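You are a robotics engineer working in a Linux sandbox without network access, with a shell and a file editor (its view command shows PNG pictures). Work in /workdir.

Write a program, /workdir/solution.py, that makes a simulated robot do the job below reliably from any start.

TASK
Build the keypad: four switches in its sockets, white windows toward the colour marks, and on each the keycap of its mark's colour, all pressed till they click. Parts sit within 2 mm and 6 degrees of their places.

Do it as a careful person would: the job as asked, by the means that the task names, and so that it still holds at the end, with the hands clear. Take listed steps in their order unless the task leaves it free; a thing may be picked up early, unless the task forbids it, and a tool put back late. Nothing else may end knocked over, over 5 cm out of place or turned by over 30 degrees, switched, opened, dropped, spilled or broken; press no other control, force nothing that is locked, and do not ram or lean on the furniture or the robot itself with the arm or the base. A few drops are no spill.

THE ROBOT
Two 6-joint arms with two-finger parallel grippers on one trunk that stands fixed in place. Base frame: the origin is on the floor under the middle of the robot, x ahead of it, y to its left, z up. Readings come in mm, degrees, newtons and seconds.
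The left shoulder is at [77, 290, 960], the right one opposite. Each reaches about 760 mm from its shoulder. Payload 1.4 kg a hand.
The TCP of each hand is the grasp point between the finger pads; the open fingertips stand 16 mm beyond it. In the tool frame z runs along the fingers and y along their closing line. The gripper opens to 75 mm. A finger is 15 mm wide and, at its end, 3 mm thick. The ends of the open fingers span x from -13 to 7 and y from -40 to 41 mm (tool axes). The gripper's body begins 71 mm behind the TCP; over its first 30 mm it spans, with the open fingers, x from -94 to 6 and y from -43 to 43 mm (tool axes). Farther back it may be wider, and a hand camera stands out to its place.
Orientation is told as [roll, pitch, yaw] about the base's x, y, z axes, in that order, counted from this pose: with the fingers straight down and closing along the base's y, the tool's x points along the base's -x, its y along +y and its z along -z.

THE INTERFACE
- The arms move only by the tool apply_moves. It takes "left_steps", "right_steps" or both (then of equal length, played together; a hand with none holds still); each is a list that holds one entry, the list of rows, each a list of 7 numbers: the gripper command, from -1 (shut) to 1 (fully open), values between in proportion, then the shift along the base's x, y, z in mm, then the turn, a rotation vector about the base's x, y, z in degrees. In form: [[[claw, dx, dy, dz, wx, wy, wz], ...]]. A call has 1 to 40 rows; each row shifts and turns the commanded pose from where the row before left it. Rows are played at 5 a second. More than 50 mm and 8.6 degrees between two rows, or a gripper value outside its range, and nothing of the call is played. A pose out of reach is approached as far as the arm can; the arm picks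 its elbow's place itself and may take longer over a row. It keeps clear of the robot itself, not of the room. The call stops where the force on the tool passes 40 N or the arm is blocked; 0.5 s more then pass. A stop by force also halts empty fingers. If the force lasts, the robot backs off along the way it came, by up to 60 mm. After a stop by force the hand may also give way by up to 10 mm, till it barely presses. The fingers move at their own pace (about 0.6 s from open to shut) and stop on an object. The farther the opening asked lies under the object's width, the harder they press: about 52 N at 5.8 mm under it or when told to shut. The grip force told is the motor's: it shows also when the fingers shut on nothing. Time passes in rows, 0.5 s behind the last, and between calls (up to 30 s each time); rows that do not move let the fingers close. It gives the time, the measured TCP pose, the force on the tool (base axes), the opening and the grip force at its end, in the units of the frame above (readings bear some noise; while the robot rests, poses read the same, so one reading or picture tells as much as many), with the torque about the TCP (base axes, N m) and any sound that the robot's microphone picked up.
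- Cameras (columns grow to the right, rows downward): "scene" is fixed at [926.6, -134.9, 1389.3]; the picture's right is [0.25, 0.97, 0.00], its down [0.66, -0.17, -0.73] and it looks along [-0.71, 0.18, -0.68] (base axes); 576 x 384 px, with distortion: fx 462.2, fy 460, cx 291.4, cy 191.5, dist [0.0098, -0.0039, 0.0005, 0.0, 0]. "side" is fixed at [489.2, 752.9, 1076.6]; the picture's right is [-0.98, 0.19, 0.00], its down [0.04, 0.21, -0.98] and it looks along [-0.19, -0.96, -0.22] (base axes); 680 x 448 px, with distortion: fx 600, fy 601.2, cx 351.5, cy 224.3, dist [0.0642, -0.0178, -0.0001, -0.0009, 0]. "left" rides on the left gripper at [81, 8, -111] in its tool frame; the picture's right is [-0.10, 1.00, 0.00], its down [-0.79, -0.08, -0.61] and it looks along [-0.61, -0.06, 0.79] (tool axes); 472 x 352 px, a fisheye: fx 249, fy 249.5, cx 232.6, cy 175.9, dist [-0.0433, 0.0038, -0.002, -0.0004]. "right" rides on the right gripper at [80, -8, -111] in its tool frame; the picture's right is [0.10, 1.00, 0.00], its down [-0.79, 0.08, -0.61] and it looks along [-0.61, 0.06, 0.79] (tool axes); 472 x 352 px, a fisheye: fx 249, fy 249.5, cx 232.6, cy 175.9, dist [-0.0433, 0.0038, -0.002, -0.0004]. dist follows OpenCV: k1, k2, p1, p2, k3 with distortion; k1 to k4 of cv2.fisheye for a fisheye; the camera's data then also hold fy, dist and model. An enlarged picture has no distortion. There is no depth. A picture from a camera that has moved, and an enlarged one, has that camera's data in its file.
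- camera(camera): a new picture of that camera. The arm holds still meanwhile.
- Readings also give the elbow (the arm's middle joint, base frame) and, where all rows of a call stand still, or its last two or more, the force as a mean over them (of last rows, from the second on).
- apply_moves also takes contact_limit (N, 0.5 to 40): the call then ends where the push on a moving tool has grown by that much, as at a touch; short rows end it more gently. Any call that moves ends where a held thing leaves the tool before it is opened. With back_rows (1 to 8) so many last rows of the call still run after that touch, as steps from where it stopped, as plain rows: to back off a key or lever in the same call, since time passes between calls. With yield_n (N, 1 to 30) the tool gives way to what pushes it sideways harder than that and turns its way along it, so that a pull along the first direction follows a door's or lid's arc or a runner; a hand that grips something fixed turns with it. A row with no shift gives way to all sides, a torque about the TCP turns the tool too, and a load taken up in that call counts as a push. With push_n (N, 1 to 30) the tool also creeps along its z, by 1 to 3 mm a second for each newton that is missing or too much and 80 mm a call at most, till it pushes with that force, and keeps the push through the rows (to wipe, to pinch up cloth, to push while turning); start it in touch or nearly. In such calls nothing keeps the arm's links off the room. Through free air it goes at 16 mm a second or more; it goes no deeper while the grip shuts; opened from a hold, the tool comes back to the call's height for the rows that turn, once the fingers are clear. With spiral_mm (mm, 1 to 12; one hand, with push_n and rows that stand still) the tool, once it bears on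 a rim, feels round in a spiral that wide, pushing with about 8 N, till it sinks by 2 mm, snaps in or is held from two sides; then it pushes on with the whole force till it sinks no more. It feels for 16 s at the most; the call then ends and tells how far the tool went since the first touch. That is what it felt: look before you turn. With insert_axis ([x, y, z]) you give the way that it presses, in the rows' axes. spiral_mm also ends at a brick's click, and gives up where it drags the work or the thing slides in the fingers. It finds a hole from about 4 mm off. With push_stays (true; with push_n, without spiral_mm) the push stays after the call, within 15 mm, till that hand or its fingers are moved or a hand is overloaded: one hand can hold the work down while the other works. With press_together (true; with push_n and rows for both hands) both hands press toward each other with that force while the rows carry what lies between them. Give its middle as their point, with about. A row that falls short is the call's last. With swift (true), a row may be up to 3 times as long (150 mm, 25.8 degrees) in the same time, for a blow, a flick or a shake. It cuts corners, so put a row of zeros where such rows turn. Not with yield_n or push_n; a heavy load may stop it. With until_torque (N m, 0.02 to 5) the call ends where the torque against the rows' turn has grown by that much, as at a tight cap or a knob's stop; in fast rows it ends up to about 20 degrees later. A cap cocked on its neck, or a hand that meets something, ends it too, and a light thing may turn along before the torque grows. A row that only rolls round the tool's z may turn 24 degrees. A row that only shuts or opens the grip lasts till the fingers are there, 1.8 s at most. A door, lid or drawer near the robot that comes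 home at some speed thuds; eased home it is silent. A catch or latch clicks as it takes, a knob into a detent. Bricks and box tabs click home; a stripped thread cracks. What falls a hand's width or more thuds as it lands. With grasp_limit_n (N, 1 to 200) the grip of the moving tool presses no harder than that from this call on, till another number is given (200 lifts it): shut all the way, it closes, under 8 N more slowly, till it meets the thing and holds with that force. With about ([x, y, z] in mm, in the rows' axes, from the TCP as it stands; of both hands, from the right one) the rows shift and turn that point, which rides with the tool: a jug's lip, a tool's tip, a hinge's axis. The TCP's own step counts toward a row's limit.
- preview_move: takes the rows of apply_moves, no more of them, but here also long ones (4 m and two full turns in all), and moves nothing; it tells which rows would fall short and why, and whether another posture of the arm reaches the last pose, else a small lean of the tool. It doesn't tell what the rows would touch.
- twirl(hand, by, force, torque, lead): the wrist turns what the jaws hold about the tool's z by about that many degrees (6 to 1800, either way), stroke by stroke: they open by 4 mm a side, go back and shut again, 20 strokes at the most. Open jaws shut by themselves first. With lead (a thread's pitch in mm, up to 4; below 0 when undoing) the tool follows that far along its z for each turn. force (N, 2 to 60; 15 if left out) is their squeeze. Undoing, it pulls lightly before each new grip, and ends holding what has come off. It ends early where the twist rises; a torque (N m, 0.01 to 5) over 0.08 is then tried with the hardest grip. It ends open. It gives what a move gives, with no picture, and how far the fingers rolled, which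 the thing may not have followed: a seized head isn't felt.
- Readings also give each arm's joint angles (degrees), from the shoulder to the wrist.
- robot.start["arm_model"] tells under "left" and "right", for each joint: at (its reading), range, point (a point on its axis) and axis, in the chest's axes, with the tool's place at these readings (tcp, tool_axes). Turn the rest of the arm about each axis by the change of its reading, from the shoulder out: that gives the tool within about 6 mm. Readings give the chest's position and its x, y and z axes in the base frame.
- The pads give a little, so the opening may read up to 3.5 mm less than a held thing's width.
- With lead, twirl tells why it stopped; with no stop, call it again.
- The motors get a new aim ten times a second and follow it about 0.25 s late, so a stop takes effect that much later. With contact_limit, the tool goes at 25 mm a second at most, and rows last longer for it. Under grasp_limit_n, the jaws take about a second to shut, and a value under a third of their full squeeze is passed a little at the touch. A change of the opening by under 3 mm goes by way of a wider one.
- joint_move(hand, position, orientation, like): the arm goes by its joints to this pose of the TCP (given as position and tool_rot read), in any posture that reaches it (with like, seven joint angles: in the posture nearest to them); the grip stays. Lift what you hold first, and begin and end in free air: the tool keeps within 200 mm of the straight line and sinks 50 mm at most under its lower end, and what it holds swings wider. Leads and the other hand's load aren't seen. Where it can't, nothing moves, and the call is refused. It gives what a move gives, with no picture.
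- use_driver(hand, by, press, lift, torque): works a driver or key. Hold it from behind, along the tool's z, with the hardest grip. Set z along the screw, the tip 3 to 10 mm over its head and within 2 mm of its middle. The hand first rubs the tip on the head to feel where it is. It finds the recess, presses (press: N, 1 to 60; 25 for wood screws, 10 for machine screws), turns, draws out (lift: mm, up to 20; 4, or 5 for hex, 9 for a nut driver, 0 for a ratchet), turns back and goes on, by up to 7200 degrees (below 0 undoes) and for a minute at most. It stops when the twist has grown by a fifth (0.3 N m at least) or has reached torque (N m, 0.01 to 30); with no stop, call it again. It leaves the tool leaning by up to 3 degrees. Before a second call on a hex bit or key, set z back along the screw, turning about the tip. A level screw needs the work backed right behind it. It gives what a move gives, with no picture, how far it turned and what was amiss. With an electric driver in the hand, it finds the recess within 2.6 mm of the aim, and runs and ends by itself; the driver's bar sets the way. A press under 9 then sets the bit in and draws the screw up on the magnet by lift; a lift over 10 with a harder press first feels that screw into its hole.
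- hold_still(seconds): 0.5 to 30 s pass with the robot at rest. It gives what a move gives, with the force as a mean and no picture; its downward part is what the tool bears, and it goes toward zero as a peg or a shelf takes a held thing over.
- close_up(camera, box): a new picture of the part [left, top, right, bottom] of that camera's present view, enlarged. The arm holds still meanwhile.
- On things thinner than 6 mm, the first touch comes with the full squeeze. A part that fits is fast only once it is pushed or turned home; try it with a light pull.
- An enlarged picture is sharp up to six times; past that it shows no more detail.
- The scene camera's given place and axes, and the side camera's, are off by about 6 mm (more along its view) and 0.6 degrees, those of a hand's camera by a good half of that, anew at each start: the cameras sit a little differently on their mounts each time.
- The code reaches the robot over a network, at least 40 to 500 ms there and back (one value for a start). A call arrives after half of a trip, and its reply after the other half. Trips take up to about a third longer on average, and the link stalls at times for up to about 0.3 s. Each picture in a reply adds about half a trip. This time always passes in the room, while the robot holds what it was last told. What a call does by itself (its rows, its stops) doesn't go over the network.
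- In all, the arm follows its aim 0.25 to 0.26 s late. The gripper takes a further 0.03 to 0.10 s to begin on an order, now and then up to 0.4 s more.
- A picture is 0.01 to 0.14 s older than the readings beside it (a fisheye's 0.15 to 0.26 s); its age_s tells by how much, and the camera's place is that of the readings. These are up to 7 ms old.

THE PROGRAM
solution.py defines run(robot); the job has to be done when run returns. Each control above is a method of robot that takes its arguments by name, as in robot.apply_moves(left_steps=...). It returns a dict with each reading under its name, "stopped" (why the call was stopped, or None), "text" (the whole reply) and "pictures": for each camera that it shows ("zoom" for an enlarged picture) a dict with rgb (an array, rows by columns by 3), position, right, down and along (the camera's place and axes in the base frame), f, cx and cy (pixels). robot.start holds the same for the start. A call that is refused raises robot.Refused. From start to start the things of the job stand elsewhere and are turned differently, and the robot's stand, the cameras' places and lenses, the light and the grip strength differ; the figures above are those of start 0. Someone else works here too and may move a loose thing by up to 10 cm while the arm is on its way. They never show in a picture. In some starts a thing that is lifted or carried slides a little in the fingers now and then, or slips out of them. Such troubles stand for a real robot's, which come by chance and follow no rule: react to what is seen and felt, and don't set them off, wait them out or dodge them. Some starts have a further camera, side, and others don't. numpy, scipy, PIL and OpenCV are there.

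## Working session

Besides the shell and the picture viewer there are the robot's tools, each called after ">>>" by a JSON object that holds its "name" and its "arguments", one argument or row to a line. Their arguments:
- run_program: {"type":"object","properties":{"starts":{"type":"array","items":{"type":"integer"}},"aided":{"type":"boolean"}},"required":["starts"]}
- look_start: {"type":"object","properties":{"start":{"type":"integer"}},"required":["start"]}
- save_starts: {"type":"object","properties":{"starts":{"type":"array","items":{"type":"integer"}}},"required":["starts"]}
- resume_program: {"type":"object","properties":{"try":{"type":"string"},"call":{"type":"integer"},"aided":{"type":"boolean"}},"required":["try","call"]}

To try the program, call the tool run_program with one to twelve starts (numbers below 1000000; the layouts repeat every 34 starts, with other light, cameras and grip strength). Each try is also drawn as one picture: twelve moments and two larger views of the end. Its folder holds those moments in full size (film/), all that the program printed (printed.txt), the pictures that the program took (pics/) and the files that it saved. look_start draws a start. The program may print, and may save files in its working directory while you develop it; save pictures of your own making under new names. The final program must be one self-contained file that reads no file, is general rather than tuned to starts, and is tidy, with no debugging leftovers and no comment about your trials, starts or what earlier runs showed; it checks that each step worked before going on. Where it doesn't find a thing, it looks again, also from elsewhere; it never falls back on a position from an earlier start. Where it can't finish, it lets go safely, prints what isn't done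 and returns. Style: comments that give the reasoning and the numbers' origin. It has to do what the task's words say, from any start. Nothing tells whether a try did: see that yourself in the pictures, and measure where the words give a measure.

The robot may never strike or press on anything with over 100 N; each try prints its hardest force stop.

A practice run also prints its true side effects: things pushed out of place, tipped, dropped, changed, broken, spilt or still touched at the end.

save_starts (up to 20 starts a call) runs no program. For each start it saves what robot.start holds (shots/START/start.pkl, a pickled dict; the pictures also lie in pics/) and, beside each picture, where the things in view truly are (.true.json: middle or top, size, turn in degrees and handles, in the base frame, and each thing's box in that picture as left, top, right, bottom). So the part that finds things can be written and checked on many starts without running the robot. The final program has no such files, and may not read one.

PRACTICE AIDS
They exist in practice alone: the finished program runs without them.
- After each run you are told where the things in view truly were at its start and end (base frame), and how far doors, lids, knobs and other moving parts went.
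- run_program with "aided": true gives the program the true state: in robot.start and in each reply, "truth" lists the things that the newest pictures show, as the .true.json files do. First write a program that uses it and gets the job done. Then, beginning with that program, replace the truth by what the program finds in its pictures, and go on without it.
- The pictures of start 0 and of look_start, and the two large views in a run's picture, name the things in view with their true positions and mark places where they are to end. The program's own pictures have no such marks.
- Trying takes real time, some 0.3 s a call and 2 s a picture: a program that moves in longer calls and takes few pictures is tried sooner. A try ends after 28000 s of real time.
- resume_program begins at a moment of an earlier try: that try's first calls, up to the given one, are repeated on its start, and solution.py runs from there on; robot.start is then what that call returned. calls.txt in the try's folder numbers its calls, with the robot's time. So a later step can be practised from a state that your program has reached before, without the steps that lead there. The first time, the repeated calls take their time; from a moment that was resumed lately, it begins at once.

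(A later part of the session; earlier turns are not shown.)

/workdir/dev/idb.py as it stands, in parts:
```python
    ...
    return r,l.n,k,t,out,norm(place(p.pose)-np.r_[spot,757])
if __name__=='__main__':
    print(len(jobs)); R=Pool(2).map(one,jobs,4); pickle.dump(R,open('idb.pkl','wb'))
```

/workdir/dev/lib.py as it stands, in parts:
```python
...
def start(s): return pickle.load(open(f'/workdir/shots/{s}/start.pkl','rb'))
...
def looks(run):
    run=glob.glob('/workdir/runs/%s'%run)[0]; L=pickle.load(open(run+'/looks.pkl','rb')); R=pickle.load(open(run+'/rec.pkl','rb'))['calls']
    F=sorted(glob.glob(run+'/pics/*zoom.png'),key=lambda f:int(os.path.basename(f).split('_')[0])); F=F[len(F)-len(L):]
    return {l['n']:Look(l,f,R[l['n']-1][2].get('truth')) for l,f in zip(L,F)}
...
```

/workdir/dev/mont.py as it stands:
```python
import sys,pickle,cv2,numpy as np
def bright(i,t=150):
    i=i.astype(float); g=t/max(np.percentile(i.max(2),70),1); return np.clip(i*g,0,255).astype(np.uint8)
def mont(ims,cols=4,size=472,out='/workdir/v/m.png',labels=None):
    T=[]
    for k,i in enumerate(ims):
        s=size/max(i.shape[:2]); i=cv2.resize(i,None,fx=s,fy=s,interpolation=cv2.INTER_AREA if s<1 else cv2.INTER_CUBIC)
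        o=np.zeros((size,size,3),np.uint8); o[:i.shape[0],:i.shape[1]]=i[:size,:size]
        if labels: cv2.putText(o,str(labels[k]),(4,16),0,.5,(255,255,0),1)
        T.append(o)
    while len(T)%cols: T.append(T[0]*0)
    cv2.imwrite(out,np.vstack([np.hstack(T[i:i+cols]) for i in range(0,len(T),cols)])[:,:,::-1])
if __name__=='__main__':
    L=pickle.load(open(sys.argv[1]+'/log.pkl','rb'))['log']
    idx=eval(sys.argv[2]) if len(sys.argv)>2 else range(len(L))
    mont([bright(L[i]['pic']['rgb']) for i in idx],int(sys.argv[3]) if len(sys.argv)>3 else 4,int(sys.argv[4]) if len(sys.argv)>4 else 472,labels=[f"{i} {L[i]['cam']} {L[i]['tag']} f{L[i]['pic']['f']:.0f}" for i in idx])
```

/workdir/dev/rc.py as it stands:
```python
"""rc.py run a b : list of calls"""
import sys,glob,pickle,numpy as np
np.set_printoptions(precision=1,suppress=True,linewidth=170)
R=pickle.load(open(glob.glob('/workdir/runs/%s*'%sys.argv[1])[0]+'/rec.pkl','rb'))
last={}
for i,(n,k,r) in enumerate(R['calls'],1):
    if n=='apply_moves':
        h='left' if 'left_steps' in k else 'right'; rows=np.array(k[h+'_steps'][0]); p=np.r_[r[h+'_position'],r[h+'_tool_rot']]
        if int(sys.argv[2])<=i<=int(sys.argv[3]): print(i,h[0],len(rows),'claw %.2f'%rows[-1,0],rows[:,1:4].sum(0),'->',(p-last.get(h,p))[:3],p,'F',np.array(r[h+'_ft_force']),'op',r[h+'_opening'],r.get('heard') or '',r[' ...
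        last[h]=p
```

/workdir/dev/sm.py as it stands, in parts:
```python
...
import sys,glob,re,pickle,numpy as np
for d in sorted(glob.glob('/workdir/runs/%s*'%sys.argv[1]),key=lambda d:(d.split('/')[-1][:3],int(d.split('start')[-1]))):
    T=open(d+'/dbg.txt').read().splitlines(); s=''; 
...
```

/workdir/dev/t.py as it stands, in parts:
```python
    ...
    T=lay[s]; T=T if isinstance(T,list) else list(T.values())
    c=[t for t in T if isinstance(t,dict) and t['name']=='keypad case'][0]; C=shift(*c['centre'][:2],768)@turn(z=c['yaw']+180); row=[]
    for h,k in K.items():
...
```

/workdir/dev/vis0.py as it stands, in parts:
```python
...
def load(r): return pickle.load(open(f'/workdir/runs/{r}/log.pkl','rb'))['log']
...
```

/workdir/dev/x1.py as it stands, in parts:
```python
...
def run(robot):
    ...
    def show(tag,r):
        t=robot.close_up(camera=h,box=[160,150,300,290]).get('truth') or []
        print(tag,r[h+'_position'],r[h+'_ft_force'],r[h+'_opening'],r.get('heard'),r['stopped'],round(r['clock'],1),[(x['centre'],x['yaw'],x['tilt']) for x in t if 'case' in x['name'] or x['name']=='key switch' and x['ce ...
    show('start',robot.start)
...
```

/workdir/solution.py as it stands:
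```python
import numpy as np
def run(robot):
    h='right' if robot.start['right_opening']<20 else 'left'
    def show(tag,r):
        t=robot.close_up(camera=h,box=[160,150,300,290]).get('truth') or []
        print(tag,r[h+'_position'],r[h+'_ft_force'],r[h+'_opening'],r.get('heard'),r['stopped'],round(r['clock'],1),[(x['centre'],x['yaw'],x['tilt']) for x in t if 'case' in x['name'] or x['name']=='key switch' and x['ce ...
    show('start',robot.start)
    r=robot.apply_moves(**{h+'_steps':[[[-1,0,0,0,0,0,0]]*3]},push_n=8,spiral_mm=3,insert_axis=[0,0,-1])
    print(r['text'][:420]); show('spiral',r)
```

```bash
cd /workdir/dev; cat > fin.py <<'E'
"""fin.py run: true end state from the last truth (aided runs)"""
import sys,glob,pickle,numpy as np
def final(d):
    R=pickle.load(open(d+'/rec.pkl','rb'))['calls']; T={}
    for n,k,x in R:
        if x.get('truth') and n=='close_up' and any(t['name']=='keypad case' for t in x['truth']): T=x['truth']
    if not T: return ''
    c=[t for t in T if t['name']=='keypad case'][0]; a=np.radians(c['yaw']+180); o=[]
    for t in T:
        if ('keycap' in t['name'] or t['name']=='key switch') and 765<t['centre'][2]<790:
            v=np.array(t['centre'][:2])-c['centre'][:2]; x,y=v@[np.cos(a),np.sin(a)],v@[-np.sin(a),np.cos(a)]; m=360 if 'switch' in t['name'] else 90
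            o.append((t['name'][0]!='k',x,'%s%d:%d%s'%(t['name'][0],round(x/19.05+1.5),t['centre'][2]-769-10*(m==90),('/%+d'%((t['yaw']-c['yaw']+m/2)%m-m/2)).replace('/+0',''))))
    return ' '.join(s for *_,s in sorted(o))
if __name__=='__main__':
    for d in sorted(glob.glob('/workdir/runs/%s*'%sys.argv[1])): print(d.split('/')[-1],final(d))
E
python3 fin.py '01[56]'; awk -F'[][]' '$2>=618' ../runs/016_start0/dbg.txt | cut -c1-110 | grep -v ' part '
```

```text
015_start1 k0:0 k1:0 k2:0/+1 k3:0 y0:0/+1 b1:0/+1 r2:0 g3:0/+1
015_start9 k0:0 k1:0 k2:0/-1 k3:0/-1 y0:0 b1:0 r2:0/-1 g3:0/-1
016_start0 k0:0 k1:0 k2:0/-1 k3:0 y0:0 b1:0/+4 r2:0 g3:0
016_start17 k1:0 k3:0
016_start2 k1:0 k2:0 k3:0
016_start3 k0:0 k1:0 k2:0 k3:0 y0:0/-1 b1:0/+1 r2:0 g3:0/-1
016_start4 k0:0 k1:0 k2:0 k3:0/+2 y0:0/-1 b1:0 r2:0/-1 g3:0
016_start5 k0:0/+1 k1:0 k2:0 k3:0 y0:0/+1 b1:0 r2:0 g3:0/+1
016_start6 k0:0 k1:0 k2:0 k3:0/-1 y0:0/+1 b1:0 r2:0/-3 g3:0
016_start7 k0:0/+1 k1:0 k2:0/+1 k3:0 y0:0/+1 b1:0/+7 r2:0/+2 g3:0/-1
[619]  held 0.74 0.4 -0.0 0.1 -0.8 -0.3 0.0 | at  F-2
[622] case right 0.85 -0.5 0.0 -0.4 0.3 0.1 -0.0
[622]  held 0.67 0.0 0.0 0.0 -0.1 -0.3 -0.1 | at 2.1 0.9 26.0 -0.4 -0.4 -0.2 F0
[624]  held 0.71 0.1 0.0 0.1 0.1 -0.6 0.1 | at -0.0 0.9 16.0 -0.2 -0.5 0.1 F2
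[626] case right 0.71 0.1 0.0 -0.1 -0.0 -0.0 -0.0
[626]  held 0.69 0.0 0.0 0.0 0.1 -0.0 0.1 | at -1.4 0.2 5.6 -0.1 -0.4 0.2 F1
[628] case right 0.70 -0.5 0.0 -0.6 -0.1 0.1 -0.3
[628]  held 0.65 0.0 -0.1 0.0 -0.4 0.1 -0.4 | at 0.3 0.2 1.2 -0.1 0.1 -0.2 F6
[632]  seat blue keycap open 0.93 0.5 -0.1 1.0 0.3 -0.3 4.0
[637] HEARD snap, pop
[640]  seat blue keycap clicked 0.93 0.5 0.0 -0.1 0.2 -0.1 3.8
[640] SEATED blue keycap Fmax 9
[644] case right 0.85 0.3 -0.5 0.6 -0.5 -0.1 0.1
[645] case right 0.75 0.1 0.0 -0.1 -0.0 -0.0 -0.0
[645]  seat green keycap clicked 0.98 -0.3 -0.0 0.4 -0.5 -0.5 -0.5
[646]  seat yellow keycap clicked 1.00 -0.0 -0.1 0.1 -0.7 -0.6 0.2
[647]  seat red keycap clicked 0.99 -0.2 -0.2 0.5 -0.5 -0.5 -0.7
[648]  seat blue keycap clicked 0.98 -0.0 -0.1 0.3 -0.5 -1.0 3.9
[650] END [] cpu 147 real 1006
```

```bash
cd /workdir/dev; cat > t.py <<'E'
from lib import *
import re
for d in sorted(glob.glob('/workdir/runs/01[56]*')):
    R=pickle.load(open(d+'/rec.pkl','rb'))['calls']; T=open(d+'/dbg.txt').read().splitlines(); cur=None; out=[]
    for l in T:
        m=re.match(r'\[(\d+)\]',l)
        if not m: continue
        n=int(m[1])
        if ' STEP ' in l:
            cur=None
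            if 'keycap' in l and ' table ' not in l: col=l.split()[2]; cur=[d.split('start')[-1]+':%d'%n,col[0],re.search(r'pitch \S+>(\S+)',l)[1]]; out.append(cur)
        elif cur and (' held ' in l or ' seat ' in l) and len(cur)<14 and cur[-1]!='+':
            tr=R[n-1][2]['truth']; c=[t for t in tr if t['name']=='keypad case']; k=[t for t in tr if t['name']==col+' keycap']
            e=(k[0]['yaw']-c[0]['yaw']+45)%90-45 if c and k else 99
            if ' held ' in l and re.search(r'at \S+ \S+ \S+ \S+',l):
                v=l.split('| at ')[1].split()
                if float(v[2])<10: cur.append('(%s,%s z%s r%s|%d)'%(v[0],v[1],v[2],v[5],e))
            elif ' seat ' in l: cur.append('%s r%s|%d'%(l.split()[4][0],l.split()[-1],e))
        elif cur and 'SEATED' in l: cur.append('+')
        elif cur and 'HEARD' in l and 'pop' in l: cur.append(l.split('HEARD ')[1].upper())
    for c in out:
        if len(c)>4: print(' '.join(c[:3]+c[-5:-1]))
E
python3 t.py
```

```text
1:325 b 15 (0.1,0.3 z7.4 r-0.2|0) (-0.4,0.0 z-0.1 r-0.1|0) o r0.4|1 c r0.6|1
1:360 r 20 20 (-0.3,-0.8 z6.2 r0.4|0) POP c r-0.3|0
1:383 y 25 y 25 (-0.8,0.3 z6.9 r-0.3|0) c r0.1|0
1:430 g 30 (-0.9,-1.2 z9.5 r-0.2|-1) (-1.7,-0.1 z1.2 r0.1|0) o r-0.2|0 c r0.0|1
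9:243 g 15 (-0.0,-0.8 z9.3 r-0.2|-2) (-1.1,0.1 z-0.1 r-0.2|-2) o r-1.0|-1 c r-0.9|-1
9:278 r 20 (0.2,-0.4 z7.7 r-0.2|-1) (-0.5,-0.4 z0.7 r1.1|-1) o r-0.7|-1 c r-0.6|-1
9:310 y 30 (1.4,0.4 z5.1 r0.3|0) (-0.1,-0.4 z1.1 r-0.0|0) o r-0.2|0 c r-0.2|0
9:343 b 40 (-1.1,-0.4 z7.5 r-0.1|0) (-0.8,-0.4 z1.2 r-0.1|0) o r-0.4|0 c r-0.1|0
0:312 g 25 (-0.7,1.7 z6.1 r-0.3|0) (0.1,-0.4 z1.3 r-0.5|0) o r0.2|0 c r0.2|0
0:361 y 25 (-0.8,0.1 z7.7 r0.1|0) (0.7,0.3 z1.1 r0.3|0) o r0.1|0 c r0.3|0
0:539 r 35 POP (0.3,0.3 z1.1 r-1.0|-1) o r-0.4|0 c r-0.5|0
0:608 b 30 (0.3,0.2 z1.2 r-0.2|1) o r4.0|4 SNAP, POP c r3.8|4
3:299 y 25 (1.1,0.7 z5.7 r0.3|-1) (0.6,0.2 z1.4 r-0.1|-1) o r-0.7|-1 c r-0.7|-1
3:337 r 20 20 (0.8,-0.2 z0.9 r-0.1|0) o r-0.3|0 c r-0.4|0
3:369 b 25 (0.1,0.1 z7.6 r0.8|2) (1.1,-0.1 z0.6 r0.2|1) o r0.9|1 c r0.8|1
3:405 g 25 (0.8,-0.4 z7.0 r-0.2|0) (0.1,-0.3 z0.9 r0.2|0) o r-1.2|-1 c r-1.1|-1
4:547 r 40 o r-0.3|1 POP o r-1.6|-1 c r-1.2|-1
4:647 y 20 (-0.2,-0.9 z8.6 r-0.1|1) (0.2,-0.2 z1.2 r0.4|0) o r-1.5|-2 c r-1.4|-2
4:726 g 30 (0.2,-1.0 z5.5 r0.0|-2) (0.6,0.4 z0.9 r0.5|-1) o r-0.6|0 c r-0.4|0
4:794 b 25 (1.2,0.6 z6.6 r0.1|2) (1.2,0.2 z0.7 r0.9|2) o r0.2|0 c r0.2|0
5:245 g 0 (1.1,-0.7 z8.9 r0.2|0) (0.5,-0.2 z0.6 r0.5|0) o r0.2|0 c r0.3|0
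5:278 r -0 (-0.6,0.0 z7.0 r-0.1|0) (-0.2,0.1 z1.0 r0.1|0) o r-0.1|0 c r-0.4|0
5:315 b -5 (-2.1,0.4 z3.0 r-0.2|0) (0.3,-0.1 z1.1 r0.4|1) o r0.1|1 c r-0.3|0
5:350 y 30 (-1.1,-0.5 z7.5 r-0.2|0) (0.2,-0.2 z1.2 r-0.6|1) o r-0.1|0 c r1.1|1
6:457 r 20 (-0.4,0.1 z7.8 r0.2|0) (0.6,-0.1 z1.0 r0.6|0) o r-2.9|-3 c r-3.1|-3
6:490 y 25 (0.4,-0.1 z7.5 r-0.5|0) (0.6,-0.2 z1.3 r-0.2|0) o r1.0|1 c r0.9|1
6:526 g 25 (0.4,-0.9 z7.8 r-0.0|0) (0.8,0.1 z1.0 r0.7|1) o r-0.8|0 c r-1.0|0
6:587 b 15 6:587 b 15 (0.9,0.4 z7.1 r-0.3|2)
6:624 b 15 (-0.4,0.1 z7.0 r0.1|0) (0.3,-0.1 z1.1 r0.2|0) o r-0.2|0 c r-0.3|0
7:275 y 15 (-0.8,0.4 z6.9 r0.1|0) (-0.5,0.1 z1.2 r0.1|0) o r0.5|0 c r0.4|0
7:320 b -0 (0.7,0.5 z6.2 r-0.2|-1) (-0.2,0.1 z1.0 r-0.3|-1) o r-0.9|-1 c r-1.0|-1
7:357 r 20 POP (-0.4,-0.2 z1.0 r0.1|0) o r2.1|2 c r2.0|2
7:389 g 25 (-1.4,-1.9 z3.4 r0.2|0) (-0.5,0.2 z1.3 r1.0|1) o r-1.3|-1 c r-1.1|-1
```

```bash
cd /workdir/dev; grep -n "pop" ../runs/0*/dbg.txt | cut -c1-80; python3 rc.py 015_start1 376 383 | cut -c1-150;  python3 rc.py 016_start0 633 638 | cut -c1-150; python3 rc.py 016_start7 374 380 | cut -c1-150; sed -n 1,25p xlib2.py | cut -c1-200
```

```text
../runs/015_start1/dbg.txt:177:[380] HEARD pop
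../runs/016_start0/dbg.txt:231:[560] HEARD pop
../runs/016_start0/dbg.txt:263:[637] HEARD snap, pop
../runs/016_start4/dbg.txt:240:[610] HEARD pop
../runs/016_start7/dbg.txt:169:[376] HEARD pop
377 l 6 claw -1.00 [ 0.3 -0.6 -8.1] -> [ 1.1  0.  -8.8] [311.4 214.1 798.2  -1.9 -19.1 -31.3] F [ 0.3 -0.2  1.9] op 16.9  
379 l 6 claw -1.00 [-0.4 -0.3 -8.5] -> [-1.1 -0.8 -6.3] [310.3 213.3 791.9  -1.9 -19.2 -31.8] F [-0.8  1.3  8.4] op 16.9 snap 
380 l 3 claw -0.33 [0. 0. 0.] -> [0.6 0.2 0.6] [310.9 213.5 792.5  -1.9 -19.2 -31.7] F [-0.3  1.  -0.6] op 24.9 pop 
381 l 7 claw -0.33 [ 0.  0. 30.] -> [-1.4 -0.4 26.1] [309.5 213.1 818.6  -2.  -19.1 -31.8] F [ 0.4  0.3 -2. ] op 24.9  
382 l 3 claw -0.25 [0. 0. 0.] -> [-0.1  0.2  0.3] [309.4 213.3 818.9  -2.  -19.1 -31.8] F [-0.2 -0.6 -1.5] op 27.9  
633 r 6 claw -1.00 [0. 0. 0.] -> [-0.1  0.5  0.3] [418.9 -52.2 824.4   3.3 -30.1   6.9] F [-0.5  0.7 -2. ] op 0.0  
634 r 9 claw -1.00 [  0.6   0.1 -15.7] -> [  1.9  -0.3 -13.7] [420.8 -52.5 810.7   2.2 -30.4   7.1] F [-2.3 -2.4  1.2] op 0.0  
635 r 2 claw -1.00 [ 0.  0. -3.] -> [-0.8  0.4 -3. ] [420.  -52.1 807.7   2.2 -30.5   7.1] F [ 0.7 -0.1  2.3] op 0.0  
636 r 2 claw -1.00 [ 0.  0. -3.] -> [ 0.3  0.4 -2.1] [420.3 -51.7 805.6   2.2 -30.5   7.2] F [-1.1 -1.2  3.4] op 0.0  
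637 r 2 claw -1.00 [ 0.  0. -3.] -> [-0.2  0.  -1.8] [420.1 -51.7 803.8   2.1 -30.7   7.2] F [0.5 0.5 8.8] op 0.0 snap, pop 
638 r 5 claw -1.00 [ 0.  0. 23.] -> [ 0.5  0.1 19.2] [420.6 -51.6 823.    2.  -30.5   7.2] F [ 0.7 -0.3 -1.8] op 0.0  
374 r 6 claw -1.00 [ 0.7 -0.4 -7.8] -> [-0.4 -0.4 -8.5] [323.5  55.  804.1  -2.6 -22.4  47.5] F [-0.2 -0.7  1.3] op 17.0  
376 r 6 claw -1.00 [ 0.9 -0.1 -7.5] -> [ 2.1 -0.1 -5.5] [325.6  54.9 798.6  -2.7 -22.1  47.5] F [-0.7 -0.7  3.3] op 17.0 pop 
378 r 3 claw -0.33 [0. 0. 0.] -> [-0.6 -0.6 -1.6] [325.   54.3 797.   -2.8 -21.7  47.6] F [-1.6 -1.4  0.7] op 25.2  
379 r 7 claw -0.33 [ 0.  0. 30.] -> [ 0.1  0.9 26.7] [325.1  55.2 823.7  -2.8 -21.7  47.7] F [ 0.5  0.6 -0.6] op 25.2  
380 r 3 claw -0.25 [0. 0. 0.] -> [0.  0.  0.1] [325.1  55.2 823.8  -2.8 -21.6  47.7] F [-0.1 -1.4 -1.3] op 28.1  
def G(mm): return min(1,mm/37.5-1)
HANDPTS=np.array([[6,0,16],[-6,0,16],[-94,43,-71],[-94,-43,-71],[100,25,-100],[100,-25,-100.]])
class Y(X):
    def __init__(s,robot):
        X.__init__(s,robot); s.K={h:Kin(robot.start,h) for h in('left','right')}
    def M(s,h): p,R=s.pose(h); return T(R,p)
    def tip(s,h): return ap(s.M(h),[0,0,16])
    def play(s,h,Ms,g=None,**k):
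        g=s.g[h] if g is None else g; p,R=s.cmd[h]; rows=[]
        for M in Ms:
            d=M[:3,3]-p; w=rv(M[:3,:3]@R.T); n=int(max(1,np.ceil(np.linalg.norm(d)/35),np.ceil(np.linalg.norm(w)/8.4)))
            rows+=[[g,*(d/n),*(w/n)]]*n; p,R=M[:3,3],M[:3,:3]
        rows.append([g,0,0,0,0,0,0])
        for i in range(0,len(rows),40): s.rows(h,rows[i:i+40],**k)
        if np.linalg.norm(s.pose(h)[0]-s.cmd[h][0])>6: s.show(h,'OFF'); print(s.r['text'][-300:]); s.cmd[h]=s.pose(h)
    def travel(s,h,M,g=None):
        k=s.K[h]; q0=k.ik(s.M(h)); q1=k.ik(M); n=int(max(2,np.ceil(abs(q1-q0).max()/6))); P=[]
        for t in np.linspace(0,1,n+1):
            q=q0+(q1-q0)*t
            while ap(k.fk(q),HANDPTS)[:,2].min()<800: q=q+[0,-.4,0,.4*(q[3]<85),0,0]
            P.append(k.fk(q))
        s.play(h,P+[M],g)
    def park(s,h): s.travel(h,tool([300,290*s.K[h].side,970],0))
    def cover(s,cam,P,tag,least=40,pad=4):
        uv=np.array([s.px(cam,p) for p in P]); lo,hi=uv.min(0),uv.max(0); c=(lo+hi)/2; half=max(least,(hi-lo).max()/2+pad)
```

```bash
cd /workdir/dev; cat > x2.py <<'E'
import numpy as np
def run(robot):
    h='left'; S={'r':robot.start,'g':-1}
    def mv(dz=0,g=None,n=1,wz=0,rest=1,**k):
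        S['g']=S['g'] if g is None else g
        r=S['r']=robot.apply_moves(**{h+'_steps':[[[S['g'],0,0,dz/n,0,0,wz/n]]*n+[[S['g'],0,0,0,0,0,0]]*rest]},**k)
        if r.get('heard') or r['stopped']: print('   heard',r.get('heard'),r['stopped'],r[h+'_position'],r[h+'_ft_force'],r[h+'_ft_torque'])
        return r[h+'_ft_force'][2]
    def show(tag):
        t=robot.close_up(camera=h,box=[160,150,300,290]).get('truth') or []
        print(tag,S['r'][h+'_position'],S['r'][h+'_tool_rot'][2],S['r'][h+'_ft_force'][2],[(x['name'][0],*x['centre'],x['yaw'],x['tilt']) for x in t if ('keycap' in x['name'] or x['name']=='key switch' and x['centre'][2]>769.5) and x['centre'][2]>765])
    def press():
        mv(g=-1,rest=5); mv(-15,n=5); s=15
        while mv(-2)<25: s+=2
        print('pressed',S['r'][h+'_position'],S['r'][h+'_ft_force']); mv(s+2,n=5)
    show('start'); press(); press()
    mv(g=-.3,rest=3); mv(-26,n=6); mv(g=-1,rest=6); show('gripped')
    for i in range(4): mv(wz=3)
    show('twisted'); mv(wz=-12,n=2); show('back'); mv(g=-.3,rest=3); mv(26,n=5); show('released'); press()
    mv(g=-.3,rest=3); mv(-26,n=6); mv(g=-1,rest=6); F=[]
    for i in range(10): F.append(mv(1.5))
    print(F); show('pulled')
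E
cp x2.py ../solution.py
```

```text
(no output)
```

>>> {"name": "resume_program", "arguments": {
  "try": "015_start1",
  "call": 381,
  "aided": true
}}

```text
start 1: the program ran to its end; ended at 752 s after 55 calls; force stops 0; side effects: kp cap1 is still touched; picture: runs/018_start1/film.png
truly, at the start (base frame, mm): keypad case middle [316.0, 204.0, 759.0], turned -34.0 degrees; key switch middle [497.0, -15.0, 759.0], turned -30.0 degrees; key switch middle [354.0, 67.0, 759.0], turned -76.0 degrees; key switch middle [504.0, -55.0, 759.0], turned -47.0 degrees; key switch middle [557.0, 84.0, 759.0], turned 29.0 degrees; green keycap middle [596.0, 61.0, 755.0], turned 26.0 degrees; red keycap middle [464.0, 39.0, 755.0], turned -101.0 degrees; blue keycap middle [440.0, 206.0, 755.0], turned 118.0 degrees; yellow keycap middle [463.0, -34.0, 755.0], turned 68.0 degrees; red circuit board middle [484.0, 315.0, 753.0], turned -45.0 degrees; antistatic brush middle [546.0, 229.0, 758.0], turned -37.0 degrees; switch holder middle [501.0, 69.0, 754.0], turned -45.0 degrees; test key middle [538.0, 504.0, 768.0], slid to -0.0 (shut 0.0, open 2.0); parts tray middle [648.0, 147.0, 758.0], turned -45.0 degrees; tweezer leg middle [240.0, 578.0, 755.0], turned to -0.0 degrees (shut 0.0, open 4.0); pair of tweezers middle [234.0, 589.0, 755.0], turned -89.0 degrees
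truly, at the end (base frame, mm): keypad case middle [314.0, 204.0, 773.0], turned -33.0 degrees; key switch middle [342.0, 194.0, 783.0], turned -34.0 degrees; key switch middle [326.0, 204.0, 783.0], turned -33.0 degrees; key switch middle [310.0, 215.0, 784.0], turned -33.0 degrees; key switch middle [294.0, 225.0, 784.0], turned -33.0 degrees; green keycap middle [596.0, 61.0, 755.0], turned 26.0 degrees; red keycap middle [310.0, 215.0, 794.0], turned -124.0 degrees; blue keycap middle [327.0, 204.0, 793.0], turned 64.0 degrees; yellow keycap middle [463.0, -34.0, 755.0], turned 68.0 degrees; red circuit board middle [484.0, 315.0, 753.0], turned -45.0 degrees; switch holder middle [501.0, 69.0, 754.0], turned -45.0 degrees; antistatic brush middle [546.0, 229.0, 758.0], turned -37.0 degrees; parts tray middle [648.0, 147.0, 758.0], turned -45.0 degrees; top pedestal drawer middle [483.0, 257.0, 503.0], slid to 0.0 (shut 0.0, open 455.0); test key middle [538.0, 504.0, 768.0], slid to -0.0 (shut 0.0, open 2.0); tweezer leg middle [240.0, 578.0, 755.0], turned to -0.0 degrees (shut 0.0, open 4.0)
truly, parts that move: test key slides from 0 (shut) to 2 (open) mm: -0 at the start, -0 to -0 on the way, -0 at the end; tweezer leg turns from 0 (shut) to 4 (open) degrees: -0 at the start, -0 to -0 on the way, -0 at the end; top pedestal drawer slides from 0 (shut) to 455 (open) mm: 0 at the start, 0 to 0 on the way, 0 at the end
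start [309.7, 212.7, 818.8] -31.8 -0.9 [('r', 312.0, 215.0, 779.0, -124.0, 0), ('b', 328.0, 204.0, 779.0, 58.0, 0)]
pressed [308.8, 214.2, 796.7] [-4.1, 2.5, 27.1]
pressed [308.8, 213.6, 798.3] [-5.2, 2.9, 25.1]
gripped [310.3, 213.8, 794.2] -31.7 0.1 [('r', 312.0, 214.0, 779.0, -124.0, 0), ('b', 328.0, 204.0, 779.0, 59.0, 0)]
   heard pop None [310.4, 214.6, 794.0] [1.3, -0.4, 0.5] [0.01, 0.03, -0.06]
   heard pop None [310.2, 213.2, 794.1] [0.2, -0.1, -0.1] [-0.03, -0.03, -0.05]
twisted [310.2, 213.2, 794.1] -20.1 -0.1 [('r', 312.0, 215.0, 779.0, -112.0, 0), ('b', 328.0, 204.0, 779.0, 65.0, 1)]
back [310.4, 213.9, 794.2] -31.7 -0.5 [('r', 312.0, 214.0, 780.0, -124.0, 1), ('b', 328.0, 204.0, 779.0, 64.0, 0)]
released [310.0, 214.0, 819.2] -31.7 -2.4 [('r', 312.0, 214.0, 779.0, -124.0, 0), ('b', 328.0, 204.0, 779.0, 63.0, 0)]
   heard snap None [309.4, 213.7, 800.0] [-3.7, -0.1, 7.1] [0.07, -0.06, -0.01]
pressed [308.0, 214.5, 796.3] [-4.4, 1.4, 27.7]
[-0.5, -1.3, -3.5, -3.8, -4.1, -4.2, -3.4, -4.1, -3.2, -4.4]
pulled [309.1, 214.6, 808.6] -31.6 -4.4 [('k', 342.0, 194.0, 783.0, -34.0, 1), ('k', 326.0, 204.0, 783.0, -33.0, 1), ('k', 310.0, 215.0, 784.0, -33.0, 1), ('k', 294.0, 225.0, 784.0, -33.0, 1), ('r', 310.0, 215.0, 794.0, -124.0, 1), ('b', 327.0, 204.0, 793.0, 64.0, 1)]
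```

```bash
cd /workdir/dev; python3 rc.py 016_start7 386 388 | cut -c1-150; cat > x3.py <<'E'
import numpy as np
def run(robot):
    p=robot.start['right_position']; h='right' if p[2]<850 else 'left'; p=robot.start[h+'_position']; S={'r':robot.start,'g':-1}
    def mv(dz=0,g=None,n=1,wz=0,rest=1,xy=(0,0),**k):
        S['g']=S['g'] if g is None else g
        r=S['r']=robot.apply_moves(**{h+'_steps':[[[S['g'],xy[0]/n,xy[1]/n,dz/n,0,0,wz/n]]*n+[[S['g'],0,0,0,0,0,0]]*rest]},**k)
        if r.get('heard') or r['stopped']: print('   heard',r.get('heard'),r['stopped'],r[h+'_position'],r[h+'_ft_force'],r[h+'_ft_torque'])
        return r[h+'_ft_force'][2]
    def show(tag):
        t=robot.close_up(camera=h,box=[160,150,300,290]).get('truth') or []
        print(tag,[(x['name'][0],*x['centre'],x['yaw'],x['tilt']) for x in t if ('keycap' in x['name'] or 'case' in x['name'] or x['name']=='key switch' and x['centre'][2]>769.5) and x['centre'][2]>758])
    def press():
        mv(g=-1,rest=5); mv(-15,n=5); s=15
        while mv(-3)<22 and s<50: s+=3
        print('pressed',S['r'][h+'_position'],S['r'][h+'_ft_force']); mv(s+3,n=5)
    steps=[(0,0),(-18.8,-3),(37.6,6)] if p[0]>400 else [(15,13)] if p[1]<100 else [(16,-11)]
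    show('start')
    for xy in steps: mv(xy=xy,n=3); press()
    show('end')
E
cp x3.py ../solution.py
```

```text
386 r 2 claw -1.00 [ 0.  0. -3.] -> [ 0.4 -0.1 -1.4] [323.9  52.8 805.9  -2.1 -23.   46.7] F [-1.4 -1.8  8.8] op 0.6 snap 
387 r 5 claw -1.00 [ 0.  0. 23.] -> [ 0.4  0.7 17.7] [324.3  53.5 823.6  -2.1 -23.   46.7] F [ 0.2  0.4 -0.9] op 0.6  
388 r 3 claw -0.25 [0. 0. 0.] -> [ 0.   0.  -0.1] [324.3  53.5 823.5  -2.1 -23.   46.7] F [ 0.4 -0.3 -1.4] op 27.7  
```

>>> {"name": "resume_program", "arguments": {
  "try": "016_start0",
  "call": 638,
  "aided": true
}}

```text
start 0: the program ran to its end; ended at 1304 s after 31 calls; force stops 0; side effects: none; picture: runs/019_start0/film.png
truly, at the start (base frame, mm): keypad case middle [431.0, -49.0, 759.0], turned -171.0 degrees; key switch middle [364.0, 72.0, 759.0], turned -176.0 degrees; key switch middle [386.0, 152.0, 759.0], turned -45.0 degrees; key switch middle [312.0, 76.0, 759.0], turned 81.0 degrees; key switch middle [380.0, 22.0, 759.0], turned -78.0 degrees; green keycap middle [542.0, 68.0, 755.0], turned 109.0 degrees; red keycap middle [589.0, 19.0, 755.0], turned -73.0 degrees; blue keycap middle [555.0, -88.0, 755.0], turned 15.0 degrees; yellow keycap middle [492.0, -146.0, 755.0], turned 140.0 degrees; red circuit board middle [484.0, 244.0, 753.0], turned -45.0 degrees; switch holder middle [501.0, -1.0, 754.0], turned -45.0 degrees; antistatic brush middle [546.0, 159.0, 758.0], turned -37.0 degrees; parts tray middle [648.0, 76.0, 758.0], turned -45.0 degrees; test key middle [538.0, 434.0, 768.0], slid to -0.0 (shut 0.0, open 2.0); heat key middle [687.0, 144.0, 770.0], slid to -0.0 (shut 0.0, open 2.0); tweezer leg middle [240.0, 507.0, 755.0], turned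 to -0.0 degrees (shut 0.0, open 4.0)
truly, at the end (base frame, mm): keypad case middle [432.0, -49.0, 759.0], turned -171.0 degrees; key switch middle [405.0, -61.0, 769.0], turned -171.0 degrees; key switch middle [443.0, -55.0, 769.0], turned -172.0 degrees; key switch middle [424.0, -58.0, 769.0], turned -171.0 degrees; key switch middle [462.0, -52.0, 769.0], turned -171.0 degrees; green keycap middle [462.0, -52.0, 779.0], turned 99.0 degrees; red keycap middle [443.0, -55.0, 779.0], turned -81.0 degrees; blue keycap middle [424.0, -58.0, 779.0], turned 13.0 degrees; yellow keycap middle [405.0, -61.0, 779.0], turned 99.0 degrees; switch holder middle [501.0, -1.0, 754.0], turned -45.0 degrees; antistatic brush middle [546.0, 159.0, 758.0], turned -37.0 degrees; parts tray middle [648.0, 76.0, 758.0], turned -45.0 degrees; tweezer leg middle [240.0, 507.0, 755.0], turned to -0.0 degrees (shut 0.0, open 4.0); pair of tweezers middle [234.0, 519.0, 755.0], turned -89.0 degrees; red circuit board middle [484.0, 244.0, 753.0], turned -45.0 degrees; heat key middle [687.0, 144.0, 770.0], slid to -0.0 (shut 0.0, open 2.0)
truly, parts that move: test key slides from 0 (shut) to 2 (open) mm: -0 at the start, -0 to -0 on the way, -0 at the end; heat key slides from 0 (shut) to 2 (open) mm: -0 at the start, -0 to -0 on the way, -0 at the end; tweezer leg turns from 0 (shut) to 4 (open) degrees: -0 at the start, -0 to -0 on the way, -0 at the end; top pedestal drawer slides from 0 (shut) to 455 (open) mm: 0 at the start, 0 to 0 on the way, 0 at the end; swivel cap turns from 0 (shut) to 360 (open) degrees: -0 at the start, -0 to -0 on the way, -0 at the end
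start [('k', 432.0, -49.0, 759.0, -171.0, 0), ('g', 461.0, -52.0, 779.0, 99.0, 0), ('r', 443.0, -55.0, 779.0, -81.0, 0), ('b', 424.0, -58.0, 779.0, 13.0, 0), ('y', 405.0, -61.0, 779.0, 99.0, 0)]
pressed [420.7, -53.3, 801.6] [-7.8, -2.6, 25.5]
pressed [401.0, -56.3, 801.9] [-6.0, -3.1, 22.9]
pressed [439.2, -49.8, 801.2] [-7.3, -3.8, 23.6]
end [('k', 432.0, -49.0, 759.0, -171.0, 0), ('g', 462.0, -52.0, 779.0, 99.0, 0), ('r', 443.0, -55.0, 779.0, -81.0, 0), ('b', 424.0, -58.0, 779.0, 13.0, 0), ('y', 405.0, -61.0, 779.0, 99.0, 0)]
```

>>> {"name": "resume_program", "arguments": {
  "try": "015_start1",
  "call": 381,
  "aided": true
}}

```text
start 1: the program ran to its end; ended at 690 s after 10 calls; force stops 0; side effects: none; picture: runs/020_start1/film.png
truly, at the start (base frame, mm): keypad case middle [316.0, 204.0, 759.0], turned -34.0 degrees; key switch middle [497.0, -15.0, 759.0], turned -30.0 degrees; key switch middle [354.0, 67.0, 759.0], turned -76.0 degrees; key switch middle [504.0, -55.0, 759.0], turned -47.0 degrees; key switch middle [557.0, 84.0, 759.0], turned 29.0 degrees; green keycap middle [596.0, 61.0, 755.0], turned 26.0 degrees; red keycap middle [464.0, 39.0, 755.0], turned -101.0 degrees; blue keycap middle [440.0, 206.0, 755.0], turned 118.0 degrees; yellow keycap middle [463.0, -34.0, 755.0], turned 68.0 degrees; red circuit board middle [484.0, 315.0, 753.0], turned -45.0 degrees; antistatic brush middle [546.0, 229.0, 758.0], turned -37.0 degrees; switch holder middle [501.0, 69.0, 754.0], turned -45.0 degrees; test key middle [538.0, 504.0, 768.0], slid to -0.0 (shut 0.0, open 2.0); parts tray middle [648.0, 147.0, 758.0], turned -45.0 degrees; tweezer leg middle [240.0, 578.0, 755.0], turned to -0.0 degrees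 (shut 0.0, open 4.0); pair of tweezers middle [234.0, 589.0, 755.0], turned -89.0 degrees
truly, at the end (base frame, mm): keypad case middle [316.0, 203.0, 759.0], turned -34.0 degrees; key switch middle [344.0, 193.0, 769.0], turned -34.0 degrees; key switch middle [328.0, 204.0, 769.0], turned -34.0 degrees; key switch middle [312.0, 215.0, 769.0], turned -33.0 degrees; key switch middle [296.0, 225.0, 769.0], turned -34.0 degrees; green keycap middle [596.0, 61.0, 755.0], turned 26.0 degrees; red keycap middle [312.0, 215.0, 779.0], turned -124.0 degrees; blue keycap middle [328.0, 204.0, 779.0], turned 58.0 degrees; yellow keycap middle [463.0, -34.0, 755.0], turned 68.0 degrees; red circuit board middle [484.0, 315.0, 753.0], turned -45.0 degrees; switch holder middle [501.0, 69.0, 754.0], turned -45.0 degrees; antistatic brush middle [546.0, 229.0, 758.0], turned -37.0 degrees; parts tray middle [648.0, 147.0, 758.0], turned -45.0 degrees; top pedestal drawer middle [483.0, 257.0, 503.0], slid to 0.0 (shut 0.0, open 455.0); screen warmer middle [680.0, 327.0, 761.0], turned -45.0 degrees; tweezer leg middle [240.0, 578.0, 755.0], turned to -0.0 degrees (shut 0.0, open 4.0)
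truly, parts that move: test key slides from 0 (shut) to 2 (open) mm: -0 at the start, -0 to -0 on the way, -0 at the end; tweezer leg turns from 0 (shut) to 4 (open) degrees: -0 at the start, -0 to -0 on the way, -0 at the end; top pedestal drawer slides from 0 (shut) to 455 (open) mm: 0 at the start, 0 to 0 on the way, 0 at the end
start [('k', 316.0, 203.0, 759.0, -34.0, 0), ('r', 312.0, 215.0, 779.0, -124.0, 0), ('b', 328.0, 204.0, 779.0, 58.0, 0)]
   heard snap None [326.2, 203.3, 799.0] [-1.1, -0.5, 17.9] [0.09, 0.04, 0.04]
pressed [325.6, 203.1, 797.7] [-5.5, 2.4, 27.5]
end [('k', 316.0, 203.0, 759.0, -34.0, 0), ('r', 312.0, 215.0, 779.0, -124.0, 0), ('b', 328.0, 204.0, 779.0, 58.0, 0)]
```

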